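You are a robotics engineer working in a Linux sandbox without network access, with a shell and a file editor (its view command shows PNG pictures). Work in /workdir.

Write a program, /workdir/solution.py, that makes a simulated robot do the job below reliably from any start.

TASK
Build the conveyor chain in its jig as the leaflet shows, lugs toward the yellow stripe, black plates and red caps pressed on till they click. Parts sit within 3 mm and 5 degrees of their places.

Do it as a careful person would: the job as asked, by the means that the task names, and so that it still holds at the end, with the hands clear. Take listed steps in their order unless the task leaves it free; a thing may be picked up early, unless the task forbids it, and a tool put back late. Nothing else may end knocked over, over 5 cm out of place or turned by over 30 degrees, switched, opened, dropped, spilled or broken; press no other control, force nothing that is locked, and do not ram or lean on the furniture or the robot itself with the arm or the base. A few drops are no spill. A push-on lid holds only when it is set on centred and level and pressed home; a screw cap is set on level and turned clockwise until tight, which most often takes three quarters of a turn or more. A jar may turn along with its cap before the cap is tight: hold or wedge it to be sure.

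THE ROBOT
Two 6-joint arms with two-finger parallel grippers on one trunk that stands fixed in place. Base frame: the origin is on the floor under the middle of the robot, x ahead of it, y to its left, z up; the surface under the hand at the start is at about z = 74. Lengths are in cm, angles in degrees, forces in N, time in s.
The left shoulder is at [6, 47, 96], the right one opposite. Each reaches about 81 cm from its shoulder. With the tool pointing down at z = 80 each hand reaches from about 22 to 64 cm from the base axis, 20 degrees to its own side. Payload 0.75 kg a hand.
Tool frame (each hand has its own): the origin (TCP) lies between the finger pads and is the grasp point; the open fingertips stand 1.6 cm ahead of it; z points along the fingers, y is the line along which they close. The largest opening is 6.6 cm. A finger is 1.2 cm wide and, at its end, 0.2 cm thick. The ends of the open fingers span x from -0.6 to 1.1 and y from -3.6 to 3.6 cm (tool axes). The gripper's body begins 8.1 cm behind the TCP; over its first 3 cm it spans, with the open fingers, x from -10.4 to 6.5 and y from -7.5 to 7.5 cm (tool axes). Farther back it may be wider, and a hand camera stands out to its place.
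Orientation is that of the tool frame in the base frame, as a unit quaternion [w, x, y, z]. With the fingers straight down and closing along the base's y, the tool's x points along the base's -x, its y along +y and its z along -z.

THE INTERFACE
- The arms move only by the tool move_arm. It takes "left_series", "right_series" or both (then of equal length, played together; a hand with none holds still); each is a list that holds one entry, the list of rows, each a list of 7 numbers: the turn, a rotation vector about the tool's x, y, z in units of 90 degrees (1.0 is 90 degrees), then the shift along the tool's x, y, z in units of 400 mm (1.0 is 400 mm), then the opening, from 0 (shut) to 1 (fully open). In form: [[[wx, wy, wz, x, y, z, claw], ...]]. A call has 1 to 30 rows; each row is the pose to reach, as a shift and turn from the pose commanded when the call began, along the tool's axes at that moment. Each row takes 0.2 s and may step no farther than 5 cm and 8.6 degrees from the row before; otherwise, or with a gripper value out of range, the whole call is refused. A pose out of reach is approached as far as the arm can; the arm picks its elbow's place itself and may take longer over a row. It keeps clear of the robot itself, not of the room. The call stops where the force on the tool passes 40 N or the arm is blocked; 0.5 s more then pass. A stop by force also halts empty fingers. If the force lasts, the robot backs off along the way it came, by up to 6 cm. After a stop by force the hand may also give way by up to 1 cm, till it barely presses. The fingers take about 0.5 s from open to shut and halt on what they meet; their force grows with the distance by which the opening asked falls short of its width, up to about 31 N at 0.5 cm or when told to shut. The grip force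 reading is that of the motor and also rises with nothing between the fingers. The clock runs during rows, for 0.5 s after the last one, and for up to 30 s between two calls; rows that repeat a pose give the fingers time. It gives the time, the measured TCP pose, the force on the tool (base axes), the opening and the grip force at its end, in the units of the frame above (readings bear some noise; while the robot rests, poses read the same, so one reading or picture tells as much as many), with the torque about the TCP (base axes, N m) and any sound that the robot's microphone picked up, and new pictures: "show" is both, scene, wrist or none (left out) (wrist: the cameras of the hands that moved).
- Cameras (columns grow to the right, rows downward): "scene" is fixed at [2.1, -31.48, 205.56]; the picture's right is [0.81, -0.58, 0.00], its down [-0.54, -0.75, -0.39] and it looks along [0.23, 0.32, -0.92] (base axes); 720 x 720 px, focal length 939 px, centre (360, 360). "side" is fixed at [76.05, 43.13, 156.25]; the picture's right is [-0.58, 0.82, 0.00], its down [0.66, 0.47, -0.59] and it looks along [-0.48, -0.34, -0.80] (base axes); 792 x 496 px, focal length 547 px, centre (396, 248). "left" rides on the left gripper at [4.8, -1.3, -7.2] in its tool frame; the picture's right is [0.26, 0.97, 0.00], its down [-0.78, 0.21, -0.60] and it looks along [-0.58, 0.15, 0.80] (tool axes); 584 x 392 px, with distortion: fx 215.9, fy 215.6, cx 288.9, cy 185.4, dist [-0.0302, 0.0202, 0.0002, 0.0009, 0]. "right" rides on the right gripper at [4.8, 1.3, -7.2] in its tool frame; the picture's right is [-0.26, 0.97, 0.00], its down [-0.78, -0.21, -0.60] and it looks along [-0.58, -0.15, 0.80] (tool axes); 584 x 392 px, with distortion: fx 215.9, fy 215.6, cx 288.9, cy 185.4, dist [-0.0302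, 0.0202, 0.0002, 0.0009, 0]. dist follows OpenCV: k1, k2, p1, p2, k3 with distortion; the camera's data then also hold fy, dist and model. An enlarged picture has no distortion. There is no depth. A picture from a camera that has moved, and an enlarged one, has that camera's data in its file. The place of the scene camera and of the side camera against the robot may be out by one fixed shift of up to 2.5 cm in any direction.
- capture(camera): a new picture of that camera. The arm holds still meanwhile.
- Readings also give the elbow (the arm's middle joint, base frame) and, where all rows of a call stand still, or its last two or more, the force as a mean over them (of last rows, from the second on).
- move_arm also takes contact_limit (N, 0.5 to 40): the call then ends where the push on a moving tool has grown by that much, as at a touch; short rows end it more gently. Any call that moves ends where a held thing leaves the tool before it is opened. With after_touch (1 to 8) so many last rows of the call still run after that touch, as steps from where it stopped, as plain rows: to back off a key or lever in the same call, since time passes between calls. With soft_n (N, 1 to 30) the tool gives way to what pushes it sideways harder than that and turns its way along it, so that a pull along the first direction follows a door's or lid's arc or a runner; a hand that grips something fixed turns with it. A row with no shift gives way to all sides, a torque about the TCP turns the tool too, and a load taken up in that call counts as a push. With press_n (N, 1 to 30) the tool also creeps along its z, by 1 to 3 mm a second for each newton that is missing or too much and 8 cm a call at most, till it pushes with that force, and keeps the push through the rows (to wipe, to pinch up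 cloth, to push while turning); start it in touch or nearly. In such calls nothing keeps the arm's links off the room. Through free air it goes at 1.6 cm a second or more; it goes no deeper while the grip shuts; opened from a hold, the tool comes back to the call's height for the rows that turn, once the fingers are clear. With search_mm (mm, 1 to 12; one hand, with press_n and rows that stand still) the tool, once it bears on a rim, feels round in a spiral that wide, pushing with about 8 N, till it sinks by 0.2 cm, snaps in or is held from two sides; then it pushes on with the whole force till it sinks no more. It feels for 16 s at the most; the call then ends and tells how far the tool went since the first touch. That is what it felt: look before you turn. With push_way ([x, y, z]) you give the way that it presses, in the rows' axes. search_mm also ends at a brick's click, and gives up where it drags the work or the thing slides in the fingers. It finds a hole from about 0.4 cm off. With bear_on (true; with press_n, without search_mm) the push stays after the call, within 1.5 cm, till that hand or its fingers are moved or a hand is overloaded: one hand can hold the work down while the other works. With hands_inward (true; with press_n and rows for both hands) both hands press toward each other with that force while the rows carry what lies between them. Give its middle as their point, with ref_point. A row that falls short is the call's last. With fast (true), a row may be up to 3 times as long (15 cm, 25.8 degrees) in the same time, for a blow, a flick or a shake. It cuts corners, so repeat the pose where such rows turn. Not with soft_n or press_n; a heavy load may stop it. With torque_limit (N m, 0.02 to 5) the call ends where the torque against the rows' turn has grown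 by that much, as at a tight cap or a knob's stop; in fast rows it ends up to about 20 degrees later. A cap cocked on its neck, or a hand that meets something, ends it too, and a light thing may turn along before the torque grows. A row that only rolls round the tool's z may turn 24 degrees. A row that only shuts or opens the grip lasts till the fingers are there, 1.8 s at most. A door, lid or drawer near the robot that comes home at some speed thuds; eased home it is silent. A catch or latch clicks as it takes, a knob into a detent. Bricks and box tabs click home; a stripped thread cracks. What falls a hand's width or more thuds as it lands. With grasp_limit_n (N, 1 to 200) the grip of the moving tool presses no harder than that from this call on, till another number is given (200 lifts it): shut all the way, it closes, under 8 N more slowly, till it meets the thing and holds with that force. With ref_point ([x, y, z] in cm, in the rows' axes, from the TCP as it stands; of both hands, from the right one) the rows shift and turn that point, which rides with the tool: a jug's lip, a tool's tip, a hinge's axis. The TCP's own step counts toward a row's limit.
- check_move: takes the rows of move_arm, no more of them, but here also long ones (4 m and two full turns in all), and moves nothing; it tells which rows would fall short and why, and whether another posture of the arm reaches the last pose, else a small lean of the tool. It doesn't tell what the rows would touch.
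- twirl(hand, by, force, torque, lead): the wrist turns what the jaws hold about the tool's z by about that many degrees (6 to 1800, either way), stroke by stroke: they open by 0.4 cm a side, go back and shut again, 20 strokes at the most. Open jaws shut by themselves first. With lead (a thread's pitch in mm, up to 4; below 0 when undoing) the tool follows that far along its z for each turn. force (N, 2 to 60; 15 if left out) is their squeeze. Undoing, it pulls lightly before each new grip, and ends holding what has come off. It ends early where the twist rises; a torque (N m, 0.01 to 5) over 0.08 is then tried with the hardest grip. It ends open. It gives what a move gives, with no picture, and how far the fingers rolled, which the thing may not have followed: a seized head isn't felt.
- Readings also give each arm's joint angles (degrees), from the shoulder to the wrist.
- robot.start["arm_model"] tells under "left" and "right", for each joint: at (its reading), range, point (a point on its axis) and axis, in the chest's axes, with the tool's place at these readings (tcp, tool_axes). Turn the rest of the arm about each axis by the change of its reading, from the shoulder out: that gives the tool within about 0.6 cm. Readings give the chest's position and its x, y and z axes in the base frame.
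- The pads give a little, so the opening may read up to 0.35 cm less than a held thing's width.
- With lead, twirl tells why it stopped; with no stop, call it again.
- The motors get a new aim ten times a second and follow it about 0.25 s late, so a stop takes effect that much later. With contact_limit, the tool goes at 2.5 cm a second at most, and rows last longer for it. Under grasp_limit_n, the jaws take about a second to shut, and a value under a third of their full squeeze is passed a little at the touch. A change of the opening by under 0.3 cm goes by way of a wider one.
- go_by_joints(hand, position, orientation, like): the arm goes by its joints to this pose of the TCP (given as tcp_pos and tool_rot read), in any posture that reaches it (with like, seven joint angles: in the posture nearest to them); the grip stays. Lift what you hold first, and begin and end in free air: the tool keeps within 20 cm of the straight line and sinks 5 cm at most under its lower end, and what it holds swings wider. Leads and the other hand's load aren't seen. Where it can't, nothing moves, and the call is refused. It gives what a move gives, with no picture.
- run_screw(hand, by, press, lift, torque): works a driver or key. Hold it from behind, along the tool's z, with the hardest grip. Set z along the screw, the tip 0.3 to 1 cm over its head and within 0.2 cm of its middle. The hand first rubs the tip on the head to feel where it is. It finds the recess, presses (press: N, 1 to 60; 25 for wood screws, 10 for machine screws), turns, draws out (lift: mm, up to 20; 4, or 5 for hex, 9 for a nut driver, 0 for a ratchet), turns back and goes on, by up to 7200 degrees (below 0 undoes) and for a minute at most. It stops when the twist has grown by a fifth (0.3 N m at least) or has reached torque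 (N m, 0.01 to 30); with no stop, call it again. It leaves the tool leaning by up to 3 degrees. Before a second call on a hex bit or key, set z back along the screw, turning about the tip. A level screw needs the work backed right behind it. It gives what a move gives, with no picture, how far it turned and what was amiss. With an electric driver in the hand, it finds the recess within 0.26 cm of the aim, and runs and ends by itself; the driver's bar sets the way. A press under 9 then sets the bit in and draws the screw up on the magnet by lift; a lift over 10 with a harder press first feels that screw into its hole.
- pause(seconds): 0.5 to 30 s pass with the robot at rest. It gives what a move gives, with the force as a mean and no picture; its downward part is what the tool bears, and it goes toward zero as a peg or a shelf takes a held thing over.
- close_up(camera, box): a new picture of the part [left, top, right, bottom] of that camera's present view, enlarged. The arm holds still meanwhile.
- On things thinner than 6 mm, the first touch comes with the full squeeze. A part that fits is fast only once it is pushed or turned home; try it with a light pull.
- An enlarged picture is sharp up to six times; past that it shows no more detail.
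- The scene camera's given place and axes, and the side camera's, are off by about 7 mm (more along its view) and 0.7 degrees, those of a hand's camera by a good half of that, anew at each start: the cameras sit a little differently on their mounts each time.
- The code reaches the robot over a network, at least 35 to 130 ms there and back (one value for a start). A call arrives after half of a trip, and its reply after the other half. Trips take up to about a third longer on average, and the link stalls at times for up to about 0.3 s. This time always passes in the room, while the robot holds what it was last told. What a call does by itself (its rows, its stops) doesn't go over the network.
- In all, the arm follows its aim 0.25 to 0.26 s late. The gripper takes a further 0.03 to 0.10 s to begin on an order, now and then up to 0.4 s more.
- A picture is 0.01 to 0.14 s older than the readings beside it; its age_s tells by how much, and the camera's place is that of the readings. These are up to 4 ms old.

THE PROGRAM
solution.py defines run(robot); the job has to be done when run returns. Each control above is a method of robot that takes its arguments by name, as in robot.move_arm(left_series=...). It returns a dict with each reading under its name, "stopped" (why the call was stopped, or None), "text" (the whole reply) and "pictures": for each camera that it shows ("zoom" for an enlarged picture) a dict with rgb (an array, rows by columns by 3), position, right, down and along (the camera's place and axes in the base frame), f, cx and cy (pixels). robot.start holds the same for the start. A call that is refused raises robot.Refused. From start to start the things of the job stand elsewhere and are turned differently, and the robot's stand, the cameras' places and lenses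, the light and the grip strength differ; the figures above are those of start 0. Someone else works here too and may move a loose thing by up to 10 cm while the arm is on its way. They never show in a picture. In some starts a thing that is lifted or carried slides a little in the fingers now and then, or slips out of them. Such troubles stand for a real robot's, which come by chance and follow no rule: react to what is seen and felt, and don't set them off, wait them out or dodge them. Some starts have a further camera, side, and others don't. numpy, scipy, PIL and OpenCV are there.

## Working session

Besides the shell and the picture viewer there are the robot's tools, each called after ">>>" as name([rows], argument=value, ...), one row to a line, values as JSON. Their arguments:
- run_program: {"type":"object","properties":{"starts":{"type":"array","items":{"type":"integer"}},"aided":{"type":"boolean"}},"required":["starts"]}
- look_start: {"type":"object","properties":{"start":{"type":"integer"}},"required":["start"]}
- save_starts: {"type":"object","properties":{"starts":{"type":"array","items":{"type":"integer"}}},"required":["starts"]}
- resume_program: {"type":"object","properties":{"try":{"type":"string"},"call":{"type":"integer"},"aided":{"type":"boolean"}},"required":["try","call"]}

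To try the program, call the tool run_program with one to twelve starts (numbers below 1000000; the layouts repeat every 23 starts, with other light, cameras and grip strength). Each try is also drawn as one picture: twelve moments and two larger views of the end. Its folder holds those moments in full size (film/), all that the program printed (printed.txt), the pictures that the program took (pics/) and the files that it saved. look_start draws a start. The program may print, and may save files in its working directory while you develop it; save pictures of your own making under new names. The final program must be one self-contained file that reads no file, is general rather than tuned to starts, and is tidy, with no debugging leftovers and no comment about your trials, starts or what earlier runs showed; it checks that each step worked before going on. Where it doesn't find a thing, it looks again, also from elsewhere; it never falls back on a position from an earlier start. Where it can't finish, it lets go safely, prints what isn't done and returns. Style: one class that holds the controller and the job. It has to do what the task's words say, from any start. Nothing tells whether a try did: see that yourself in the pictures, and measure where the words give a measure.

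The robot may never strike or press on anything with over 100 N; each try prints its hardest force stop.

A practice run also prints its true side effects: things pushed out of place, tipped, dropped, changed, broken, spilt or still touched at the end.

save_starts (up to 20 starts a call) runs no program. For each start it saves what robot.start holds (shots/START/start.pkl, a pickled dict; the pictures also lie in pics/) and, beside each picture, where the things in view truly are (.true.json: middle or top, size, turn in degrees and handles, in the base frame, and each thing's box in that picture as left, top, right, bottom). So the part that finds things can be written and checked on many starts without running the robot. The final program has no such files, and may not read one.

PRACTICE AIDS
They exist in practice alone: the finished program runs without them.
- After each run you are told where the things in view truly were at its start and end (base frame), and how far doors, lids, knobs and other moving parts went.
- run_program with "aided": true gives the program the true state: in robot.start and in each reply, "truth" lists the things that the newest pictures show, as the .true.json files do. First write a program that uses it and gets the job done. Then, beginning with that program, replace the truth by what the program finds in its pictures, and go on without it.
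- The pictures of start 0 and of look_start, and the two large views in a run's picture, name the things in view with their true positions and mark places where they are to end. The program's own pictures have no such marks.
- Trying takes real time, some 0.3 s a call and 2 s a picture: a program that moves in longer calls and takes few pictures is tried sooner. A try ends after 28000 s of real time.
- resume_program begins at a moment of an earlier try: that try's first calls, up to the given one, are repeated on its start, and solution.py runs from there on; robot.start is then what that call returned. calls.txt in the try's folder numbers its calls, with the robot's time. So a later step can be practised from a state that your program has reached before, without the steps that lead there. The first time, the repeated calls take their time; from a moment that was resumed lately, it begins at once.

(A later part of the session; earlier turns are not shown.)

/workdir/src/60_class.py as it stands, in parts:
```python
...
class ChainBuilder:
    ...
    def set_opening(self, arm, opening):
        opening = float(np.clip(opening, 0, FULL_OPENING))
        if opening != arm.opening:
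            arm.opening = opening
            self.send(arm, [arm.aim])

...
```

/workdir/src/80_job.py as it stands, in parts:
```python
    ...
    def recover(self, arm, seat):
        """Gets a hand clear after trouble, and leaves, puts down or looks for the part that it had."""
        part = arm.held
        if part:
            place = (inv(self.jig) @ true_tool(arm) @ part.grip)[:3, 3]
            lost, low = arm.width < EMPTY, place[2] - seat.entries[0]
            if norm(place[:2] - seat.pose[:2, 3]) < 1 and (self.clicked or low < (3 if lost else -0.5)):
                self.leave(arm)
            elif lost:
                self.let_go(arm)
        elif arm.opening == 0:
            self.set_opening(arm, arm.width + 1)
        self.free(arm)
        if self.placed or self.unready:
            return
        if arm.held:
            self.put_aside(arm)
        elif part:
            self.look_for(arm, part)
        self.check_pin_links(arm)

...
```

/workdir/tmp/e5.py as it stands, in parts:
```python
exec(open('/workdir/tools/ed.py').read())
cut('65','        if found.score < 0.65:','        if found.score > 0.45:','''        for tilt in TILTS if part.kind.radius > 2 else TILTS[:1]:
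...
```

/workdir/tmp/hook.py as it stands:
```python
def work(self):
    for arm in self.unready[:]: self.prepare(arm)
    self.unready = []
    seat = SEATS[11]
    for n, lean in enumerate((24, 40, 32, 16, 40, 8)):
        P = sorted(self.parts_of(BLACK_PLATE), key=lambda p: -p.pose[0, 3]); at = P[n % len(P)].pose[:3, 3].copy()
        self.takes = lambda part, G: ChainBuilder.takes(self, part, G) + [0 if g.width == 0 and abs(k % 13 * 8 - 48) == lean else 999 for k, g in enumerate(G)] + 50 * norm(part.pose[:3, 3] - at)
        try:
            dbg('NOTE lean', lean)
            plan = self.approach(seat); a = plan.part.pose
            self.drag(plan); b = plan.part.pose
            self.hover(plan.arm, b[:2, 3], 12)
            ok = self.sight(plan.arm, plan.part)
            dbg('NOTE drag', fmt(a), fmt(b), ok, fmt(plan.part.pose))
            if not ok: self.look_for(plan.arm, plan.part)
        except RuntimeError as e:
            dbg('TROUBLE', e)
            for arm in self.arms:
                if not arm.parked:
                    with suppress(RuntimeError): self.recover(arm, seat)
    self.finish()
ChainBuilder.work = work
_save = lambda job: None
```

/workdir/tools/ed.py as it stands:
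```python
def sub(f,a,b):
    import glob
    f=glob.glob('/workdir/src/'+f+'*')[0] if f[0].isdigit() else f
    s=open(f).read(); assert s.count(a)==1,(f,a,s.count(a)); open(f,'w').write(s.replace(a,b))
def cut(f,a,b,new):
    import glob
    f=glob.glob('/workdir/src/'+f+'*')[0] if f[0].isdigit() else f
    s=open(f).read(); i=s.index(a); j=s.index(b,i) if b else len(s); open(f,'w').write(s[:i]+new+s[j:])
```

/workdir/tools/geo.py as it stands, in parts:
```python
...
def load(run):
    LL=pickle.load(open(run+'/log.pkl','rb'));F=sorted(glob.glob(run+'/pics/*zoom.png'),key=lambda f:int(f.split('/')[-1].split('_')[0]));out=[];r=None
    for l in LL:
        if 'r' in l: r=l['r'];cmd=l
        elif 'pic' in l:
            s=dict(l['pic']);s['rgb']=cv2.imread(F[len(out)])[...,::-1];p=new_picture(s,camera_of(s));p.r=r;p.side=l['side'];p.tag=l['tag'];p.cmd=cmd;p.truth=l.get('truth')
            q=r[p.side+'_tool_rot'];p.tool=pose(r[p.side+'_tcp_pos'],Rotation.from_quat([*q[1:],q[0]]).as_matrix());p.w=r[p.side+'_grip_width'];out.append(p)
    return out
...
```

```bash
cd /workdir; cat > tmp/e.py <<'EOF'
exec(open('/workdir/tools/ed.py').read())
sub('80', "self.set_opening(arm, arm.width + 1)", "self.set_opening(arm, arm.width + 0.5)")
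EOF
python3 tmp/e.py; ./mk tmp/hook.py; python3 -c "import solution"
```

```text
(no output)
```

>>> run_program(starts=[72,60,56], aided=true)

```text
start 72: the program ran to its end; ended at 376 s after 189 calls; force stops 0; side effects: none; picture: runs/031_start72/film.png
truly, at the start (base frame, cm): pin link middle [56.7, 9.9, 76.1], turned -137.0 degrees; lug plate middle [72.3, -22.3, 75.0], turned -66.0 degrees; pin link middle [31.2, -21.0, 76.1], turned 85.0 degrees; lug plate middle [55.6, -26.5, 76.4], turned -86.0 degrees; bush link middle [36.3, 45.7, 75.2], turned -103.0 degrees; bush link middle [38.6, 32.8, 75.2], turned -81.0 degrees; bush link middle [30.6, 30.6, 75.2], turned -56.0 degrees; white chain roller middle [35.1, 10.5, 74.8], turned 49.0 degrees; white chain roller middle [39.8, -0.5, 74.8], turned 117.0 degrees; white chain roller middle [32.0, -1.3, 74.8], turned -8.0 degrees; white chain roller middle [57.6, 20.2, 74.8], turned 44.0 degrees; white chain roller middle [39.8, -19.3, 74.8], turned 74.0 degrees; white chain roller middle [29.2, 8.8, 74.8], turned 174.0 degrees; red pin cap middle [37.8, -30.7, 74.6], turned -89.0 degrees; red pin cap middle [31.8, -5.7, 74.6], turned 72.0 degrees; red pin cap middle [43.8, -39.7, 74.6], turned 108.0 degrees
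truly, at the end (base frame, cm): pin link middle [56.7, 9.9, 76.1], turned -137.0 degrees; lug plate middle [72.3, -22.3, 75.0], turned -66.0 degrees; pin link middle [31.2, -21.0, 76.1], turned 85.0 degrees; lug plate middle [55.6, -26.5, 76.4], turned -86.0 degrees; bush link middle [36.3, 45.7, 75.2], turned -103.0 degrees; bush link middle [38.6, 32.8, 75.2], turned -81.0 degrees; bush link middle [30.6, 30.6, 75.2], turned -56.0 degrees; white chain roller middle [35.1, 10.5, 74.8], turned 49.0 degrees; white chain roller middle [39.8, -0.5, 74.8], turned 117.0 degrees; white chain roller middle [32.0, -1.3, 74.8], turned -8.0 degrees; white chain roller middle [57.6, 20.2, 74.8], turned 44.0 degrees; white chain roller middle [39.8, -19.3, 74.8], turned 74.0 degrees; white chain roller middle [29.2, 8.8, 74.8], turned 174.0 degrees; red pin cap middle [37.8, -30.7, 74.6], turned -89.0 degrees; red pin cap middle [31.8, -5.7, 74.6], turned 72.0 degrees; red pin cap middle [43.8, -39.7, 74.6], turned 108.0 degrees
Not done. Still to be fitted: 2 x pin link, 3 x bush link, 6 x roller, 3 x black plate, 2 x lug plate, 4 x cap
built 0 calls 189 sim 376 real 506 cpu 176

start 60: the program ran to its end; ended at 349 s after 172 calls; force stops 0; side effects: none; picture: runs/031_start60/film.png
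truly, at the start (base frame, cm): pin link middle [38.2, 20.7, 76.1], turned 38.0 degrees; lug plate middle [44.4, -20.6, 75.4], turned -62.0 degrees; pin link middle [59.8, 6.6, 76.1], turned -125.0 degrees; lug plate middle [55.0, -23.3, 76.4], turned -103.0 degrees; bush link middle [38.6, 42.2, 75.2], turned -104.0 degrees; bush link middle [38.5, 30.7, 75.2], turned -103.0 degrees; bush link middle [30.4, 35.3, 75.2], turned -62.0 degrees; white chain roller middle [30.2, 3.7, 74.8], turned -25.0 degrees; white chain roller middle [29.7, 23.3, 74.8], turned 11.0 degrees; white chain roller middle [32.6, -14.5, 74.8], turned 160.0 degrees; white chain roller middle [59.6, -10.1, 74.8], turned 82.0 degrees; white chain roller middle [37.2, 0.2, 74.8], turned 58.0 degrees; white chain roller middle [30.1, -28.7, 74.8], turned -129.0 degrees; red pin cap middle [60.3, -1.5, 74.6], turned 41.0 degrees; red pin cap middle [40.0, -5.2, 74.6], turned 65.0 degrees; red pin cap middle [51.8, -13.6, 74.6], turned 114.0 degrees
truly, at the end (base frame, cm): pin link middle [38.2, 20.7, 76.1], turned 38.0 degrees; lug plate middle [44.4, -20.6, 75.4], turned -62.0 degrees; pin link middle [59.8, 6.6, 76.1], turned -125.0 degrees; lug plate middle [55.0, -23.3, 76.4], turned -103.0 degrees; bush link middle [38.6, 42.2, 75.2], turned -104.0 degrees; bush link middle [38.5, 30.7, 75.2], turned -103.0 degrees; bush link middle [30.4, 35.3, 75.2], turned -62.0 degrees; white chain roller middle [30.2, 3.7, 74.8], turned -25.0 degrees; white chain roller middle [29.7, 23.3, 74.8], turned 11.0 degrees; white chain roller middle [32.6, -14.5, 74.8], turned 160.0 degrees; white chain roller middle [59.6, -10.1, 74.8], turned 82.0 degrees; white chain roller middle [37.2, 0.2,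 74.8], turned 58.0 degrees; white chain roller middle [30.1, -28.7, 74.8], turned -129.0 degrees; red pin cap middle [60.3, -1.5, 74.6], turned 41.0 degrees; red pin cap middle [40.0, -5.2, 74.6], turned 65.0 degrees; red pin cap middle [51.8, -13.6, 74.6], turned 114.0 degrees
Not done. Still to be fitted: 2 x pin link, 3 x bush link, 6 x roller, 3 x black plate, 2 x lug plate, 4 x cap
built 0 calls 172 sim 349 real 454 cpu 150

start 56: the program ran to its end; ended at 412 s after 175 calls; force stops 0; side effects: none; picture: runs/031_start56/film.png
truly, at the start (base frame, cm): pin link middle [58.3, 30.5, 76.1], turned 169.0 degrees; lug plate middle [39.8, -17.4, 76.4], turned -89.0 degrees; pin link middle [42.0, 2.0, 76.1], turned 87.0 degrees; lug plate middle [52.6, -17.3, 75.4], turned 179.0 degrees; bush link middle [36.8, 52.1, 75.2], turned -83.0 degrees; bush link middle [37.4, 32.7, 75.2], turned -99.0 degrees; bush link middle [30.3, 35.2, 75.2], turned -104.0 degrees; white chain roller middle [31.3, 7.0, 74.8], turned 157.0 degrees; white chain roller middle [40.6, -30.0, 74.8], turned -48.0 degrees; white chain roller middle [39.2, 15.6, 74.8], turned -98.0 degrees; white chain roller middle [39.3, 24.1, 74.8], turned -6.0 degrees; white chain roller middle [60.5, 23.2, 74.8], turned -74.0 degrees; white chain roller middle [56.2, 7.0, 74.8], turned 115.0 degrees; red pin cap middle [30.0, 16.6, 74.6], turned -48.0 degrees; red pin cap middle [40.1, 19.9, 74.6], turned 100.0 degrees; red pin cap middle [41.3, 10.2, 74.6], turned -178.0 degrees
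truly, at the end (base frame, cm): pin link middle [58.3, 30.5, 76.1], turned 169.0 degrees; lug plate middle [39.8, -17.4, 76.4], turned -89.0 degrees; pin link middle [42.0, 2.0, 76.1], turned 87.0 degrees; lug plate middle [52.6, -17.3, 75.4], turned 179.0 degrees; bush link middle [36.8, 52.1, 75.2], turned -83.0 degrees; bush link middle [37.4, 32.7, 75.2], turned -99.0 degrees; bush link middle [30.3, 35.2, 75.2], turned -104.0 degrees; white chain roller middle [31.3, 7.0, 74.8], turned 157.0 degrees; white chain roller middle [40.6, -30.0, 74.8], turned -48.0 degrees; white chain roller middle [39.2, 15.6, 74.8], turned -98.0 degrees; white chain roller middle [39.3, 24.1, 74.8], turned -6.0 degrees; white chain roller middle [60.5, 23.2, 74.8], turned -74.0 degrees; white chain roller middle [56.2, 7.0, 74.8], turned 115.0 degrees; red pin cap middle [30.0, 16.6, 74.6], turned -48.0 degrees; red pin cap middle [40.1, 19.9, 74.6], turned 100.0 degrees; red pin cap middle [41.3, 10.2, 74.6], turned -178.0 degrees
Not done. Still to be fitted: 2 x pin link, 3 x bush link, 6 x roller, 3 x black plate, 2 x lug plate, 4 x cap
built 0 calls 175 sim 412 real 572 cpu 228
```

```bash
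cd /workdir; for s in 72 60 56; do echo == $s; grep -h "NOTE\|TROUBLE\|REPLY" runs/031_start$s/log.txt | cut -c1-170; done
```

```text
== 72
[100] NOTE lean 24
[113] NOTE drag (62.56 42.56 73.94 y-85.7 t5.7) (60.99 41.75 74.02 y-44.8 t5.7) True (60.90 42.14 74.08 y-46.2 t4.0)
[113] NOTE lean 40
[127] NOTE drag (60.98 35.53 74.20 y-52.4 t0.0) (61.91 37.01 74.23 y-12.4 t0.0) True (61.35 35.74 74.32 y-8.8 t2.2)
[127] NOTE lean 32
[140] NOTE drag (48.18 38.59 75.39 y78.6 t6.7) (46.50 38.31 75.41 y118.6 t4.7) False (46.50 38.31 75.41 y118.6 t4.7)
[146] NOTE found (46.77 38.23 74.82 y-89.5 t9.7)
[146] NOTE lean 16
[158] NOTE drag (61.38 35.76 74.23 y-8.6 t0.0) (61.68 34.10 74.11 y31.7 t0.0) True (61.82 33.65 74.14 y20.4 t5.2)
[158] NOTE lean 40
[170] NOTE drag (61.16 42.18 73.74 y-45.7 t0.0) (60.47 40.55 73.81 y-5.3 t0.0) True (60.23 40.36 73.94 y-16.7 t0.0)
[170] NOTE lean 8
[182] NOTE drag (47.17 37.65 74.86 y-92.9 t8.5) (45.61 38.33 74.89 y-133.0 t8.7) False (45.61 38.33 74.89 y-133.0 t8.7)
[188] NOTE found (45.77 38.05 74.57 y79.9 t27.5)
== 60
[88] NOTE lean 24
[100] NOTE drag (57.51 39.63 74.62 y1.1 t12.9) (58.13 40.99 74.25 y-36.0 t8.3) True (58.12 41.29 73.98 y-31.4 t0.0)
[100] NOTE lean 40
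[112] NOTE drag (55.80 33.13 74.38 y-41.4 t0.0) (57.34 34.02 74.37 y-81.3 t0.0) True (57.16 33.69 74.25 y-68.2 t12.4)
[112] NOTE lean 32
[127] NOTE drag (55.69 24.31 73.88 y-74.6 t0.0) (53.94 24.45 73.91 y-115.0 t0.0) True (53.70 24.27 73.99 y-108.5 t0.0)
[127] NOTE lean 16
[140] NOTE drag (58.12 41.37 73.93 y-31.6 t0.0) (59.48 42.47 73.91 y-72.3 t0.0) False (59.48 42.47 73.91 y-72.3 t0.0)
[146] NOTE found (59.68 42.27 73.90 y-48.8 t0.5)
[146] NOTE lean 40
[159] NOTE drag (57.17 33.65 74.24 y-65.7 t8.2) (58.44 34.99 74.22 y-24.6 t7.7) True (58.39 34.67 74.23 y-43.9 t17.4)
[159] NOTE lean 8
[171] NOTE drag (53.76 24.26 73.95 y-108.6 t0.0) (52.05 24.24 73.95 y-68.7 t0.0) True (51.91 24.23 74.01 y-71.1 t0.0)
== 56
[94] NOTE lean 24
[103] REPLY None {'left hand out of reach, approached as far as the arm can': 'row 9 (row 9: joint 2 at its end (1 is at the shoulder); short by 0.5 cm and 1.0 degrees)'}
[103] TROUBLE the left arm stopped: out of reach
[106] NOTE lean 40
[106] TROUBLE the left arm cannot reach that far
[108] NOTE lean 32
[108] TROUBLE the left arm cannot reach that far
[110] REPLY None {'left hand out of reach, approached as far as the arm can': 'row 2 (row 2: the arm is stretched; short by 0.9 cm and 0.0 degrees)'}
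[110] NOTE lean 16
[129] NOTE drag (64.28 44.93 73.69 y31.4 t0.0) (65.86 43.90 73.71 y72.7 t0.0) False (65.86 43.90 73.71 y72.7 t0.0)
[135] NOTE found (65.98 44.06 73.84 y50.9 t1.2)
[135] NOTE lean 40
[143] NOTE found (52.70 50.41 74.17 y-14.5 t10.7)
[154] NOTE drag (52.82 50.71 74.11 y-14.3 t11.8) (53.88 52.11 74.13 y-54.6 t9.5) False (53.88 52.11 74.13 y-54.6 t9.5)
[160] NOTE found (53.76 51.80 73.91 y-27.0 t2.1)
[160] NOTE lean 8
[174] NOTE drag (53.87 51.90 73.77 y-27.1 t0.0) (55.19 53.12 73.78 y-67.5 t0.0) True (55.38 52.64 73.83 y-54.0 t0.0)
```

```bash
cd /workdir; W=190 ./lg 031:56 94 114 'fit' | cut -c1-190; python3 - <<'EOF'
import pickle,numpy as np
np.set_printoptions(precision=1,suppress=True)
L=pickle.load(open('/workdir/runs/031_start56/log.pkl','rb'))
for l in L:
    if l['what']=='move' and 100<=l['n']<=112: print(l['n'],l['q'],l['c'],l['lag'])
print([np.degrees(l['errors'][:6]) for l in L if l['what']=='pic' and l['side']=='left'][-1])
s=pickle.load(open('/workdir/shots/0/start.pkl','rb')); print(s['arm_model']['left']['range'])
EOF
```

```text
[94] COUNTS [2, 3, 6, 3, 2, 4, 2]
[94] NOTE lean 24
[94] PLAN black plate [0, 1] left cost 37.6 (63.46 45.87 73.85 y17.6 t3.4) tool (61.32 44.55 75.66 y106.1 t24.1) w 0 0 False (35.00 -4.67 74.00 y90.0 t0.0)
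[95] l swing<travel<approach 16 (61.30 44.42 82.67 y106.2 t23.6) lag [-0.1 0.2 0.8 0.5 -0.6 -0.4] F [1.2, -0.7, 0.8] w 6.6
[97] l land<settle<reach_down 7 (61.55 44.57 77.44 y105.5 t24.9) lag [0.2 0.3 0.2 0.2 0. 0.2] F [2.0, -0.9, 0.9] w 6.6
[97] miss <0.7 0.0 0.1 | 0.08 0.18 0.22> elbow 38
[99] l set_opening<reach_down<drag 1 (61.36 44.59 77.19 y105.4 t25.3) lag [ 0.2 -0.1 0.4 0.2 -0.4 0.1] F [-11.0, 0.6, 2.0] w 0.0
[100] l land<settle<reach_down 7 (61.57 44.72 76.87 y105.9 t24.7) lag [ 0.1 -0.4 1.1 0.3 -0.7 0.1] F [3.9, -2.0, 0.6] w 0.0
[100] miss <0.2 -0.5 -0.2 | 0.07 0.02 0.26> elbow 36
[101] l land<settle<reach_down 7 (61.67 44.74 77.23 y105.8 t24.8) lag [ 0.2 -0.2 1. 0.1 -0.8 0.1] F [2.9, -0.6, 2.3] w 0.0
[101] miss <-0.2 -0.1 0.0 | -0.03 0.00 -0.10> elbow 37
[102] l land<reach_down<drag 9 (61.65 44.64 75.89 y106.0 t24.5) lag [ 0.2 -0.1 1.2 0.3 -0.9 0.1] F [1.7, -0.6, 2.7] w 0.0
[102] miss <0.1 0.1 -0.1 | -0.08 0.08 -0.21> elbow 37
[103] REPLY None {'left hand out of reach, approached as far as the arm can': 'row 9 (row 9: joint 2 at its end (1 is at the shoulder); short by 0.5 cm and 1.0 degrees)'}
[103] l move<drag<work 9 (63.58 41.83 76.10 y105.8 t24.4) lag [-0.2 1.6 -2.6 -0.3 1.1 0.3] F [-11.9, 2.3, 2.4] w 0.0
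[103] TROUBLE the left arm stopped: out of reach
[104] l set_opening<recover<work 1 (63.66 41.76 76.11 y105.8 t24.1) lag [-0. -0.2 0.5 0.2 -0.1 -0.1] F [-7.1, 0.9, 1.9] w 0.59
[105] l free<recover<work 3 (63.26 41.79 77.07 y105.5 t24.8) lag [ 0. -1.6 0.1 0.2 0.5 0.3] F [14.1, -1.7, -3.7] w 0.59
[106] l free<recover<work 3 (63.14 41.80 79.28 y105.4 t25.3) lag [ 0. -2.3 0.9 0.2 -0.3 0.1] F [11.5, -2.2, -3.2] w 0.59
[106] NOTE lean 40
[106] PLAN black plate [0, 1] left cost 350.8 (63.67 46.04 74.09 y17.8 t4.2) tool (61.05 46.29 75.83 y-68.7 t39.9) w 0 0 False (35.00 -4.67 74.00 y150.0 t0.0)
[106] TROUBLE the left arm cannot reach that far
[107] l free<recover<work 3 (63.06 41.77 81.62 y105.3 t25.3) lag [ 0. -1.5 -1.1 0.3 0.7 0.3] F [1.2, -0.4, -3.1] w 0.59
[108] l free<recover<work 3 (63.37 41.74 84.96 y106.0 t24.7) lag [-0. -0.9 -0.5 0.4 0.4 0.2] F [-4.9, 1.1, -3.1] w 0.59
[108] NOTE lean 32
[108] PLAN black plate [0, 1] left cost 31.7 (52.29 50.35 73.89 y-17.4 t7.6) tool (54.95 50.59 75.52 y-109.6 t39.1) w 0 0 False (35.00 -4.67 74.00 y90.0 t0.0)
[108] TROUBLE the left arm cannot reach that far
[109] l free<recover<work 3 (63.47 41.69 88.54 y106.7 t24.1) lag [0. 0. 0. 0.2 0.2 0.2] F [-4.4, 1.5, 1.1] w 0.59
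[110] REPLY None {'left hand out of reach, approached as far as the arm can': 'row 2 (row 2: the arm is stretched; short by 0.9 cm and 0.0 degrees)'}
[110] l free<recover<work 3 (63.34 41.73 88.56 y106.5 t24.3) lag [ 0. -2.3 0. 0.5 2. 0.9] F [-0.1, -0.9, -1.1] w 0.59
[110] NOTE lean 16
[110] PLAN black plate [0, 1] left cost 30.3 (63.67 46.04 74.09 y17.8 t4.2) tool (61.26 45.67 75.95 y-71.0 t16.3) w 0 0 False (35.00 -4.67 74.00 y150.0 t0.0)
[111] l swing<travel<approach 23 (61.06 45.50 85.82 y-58.2 t13.8) lag [ 0.1 -2.3 0.4 -0.7 -0.7 0.5] F [11.3, 2.4, -1.7] w 0.59
[112] l swing<travel<approach 3 (60.79 45.58 82.21 y-71.1 t16.3) lag [ 0.1 -0.4 0.1 -0.6 -0.7 0.1] F [0.3, 0.0, 2.1] w 0.59
[113] l set_opening<approach<work 1 (60.74 45.59 81.82 y-70.9 t16.3) lag [ 0.1 -0.8 0.1 -0.6 -0.5 0.1] F [-6.6, -1.3, 1.1] w 6.6
[114] PLAN black plate [0, 1] left cost 95.9 (64.22 44.96 73.77 y31.1 t0.0) tool (61.84 43.98 75.45 y-58.9 t16.0) w 0 0 False (35.00 -4.67 74.00 y150.0 t0.0)
100 [  -7.5   72.7   36.3   18.2   85.1 -119.1] [  -7.4   72.3   37.3   18.6   84.4 -119.1] [-0.  -0.6 -0.1  0.3  0.2 -0.1]
101 [  -7.6   72.2   36.7   18.6   84.8 -119.2] [  -7.4   72.    37.8   18.7   84.  -119.1] [-0.  -1.   0.3  0.5 -0.2 -0.2]
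102 [  -7.7   73.4   36.9   18.4   83.3 -119.8] [  -7.4   73.3   38.1   18.7   82.5 -119.7] [-0.  -1.   0.4  0.4 -0.3 -0.2]
103 [ -10.1   81.7   19.5   17.7   92.6 -118.7] [ -10.3   83.3   16.8   17.4   93.7 -118.4] [-0.  -1.   0.4  0.4 -0.3 -0.2]
104 [ -10.1   81.9   19.    17.5   92.7 -118.6] [ -10.1   81.7   19.5   17.7   92.6 -118.7] [-0.  -1.   0.4  0.4 -0.3 -0.2]
105 [ -10.1   80.9   19.4   17.5   94.4 -118.2] [ -10.1   79.3   19.5   17.7   94.8 -118. ] [-0.  -1.   0.4  0.4 -0.3 -0.2]
106 [ -10.1   79.8   17.5   17.6   98.  -117.1] [ -10.1   77.5   18.4   17.8   97.7 -117.1] [-0.  -1.   0.4  0.4 -0.3 -0.2]
107 [ -10.1   77.8   17.    17.7  100.4 -116.2] [ -10.1   76.3   15.8   18.   101.2 -115.9] [ 0.  -0.8  0.3 -0.1 -0.3  0. ]
108 [ -10.1   77.3   11.4   18.   105.4 -114.6] [ -10.1   76.4   10.9   18.4  105.8 -114.4] [ 0.  -0.8  0.3 -0.1 -0.3  0. ]
109 [ -10.1   79.5    0.    19.1  113.  -111.9] [ -10.1   79.5    0.    19.3  113.2 -111.7] [ 0.  -0.8  0.3 -0.1 -0.3  0. ]
110 [ -10.1   79.5    0.    19.1  113.4 -111.7] [ -10.1   77.2    0.    19.6  115.4 -110.8] [ 0.  -0.8  0.3 -0.1 -0.3  0. ]
111 [  5.2  55.2  50.4 -15.9  77.7  67.1] [  5.3  52.8  50.8 -16.5  77.1  67.6] [ 0.  -0.8  0.3 -0.1 -0.3  0. ]
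112 [  6.3  56.3  55.9 -19.2  70.5  83.8] [  6.3  56.   56.  -19.8  69.8  83.9] [ 0.  -0.8  0.3 -0.1 -0.3  0. ]
[1.1 0.2 0.1 2.1 0.5 1.5]
[[-175.0, 175.0], [-104.0, 70.0], [0.0, 0.0], [2.0, 178.0], [-175.0, 175.0], [-105.0, 126.0], [-175.0, 175.0]]
```

```bash
cd /workdir; ./mk; python3 -c "import solution"; df -h /workdir | tail -1; du -sh runs
```

```text
/dev/vda        252G  8.2G   73G  11% /
6.7G	runs
```

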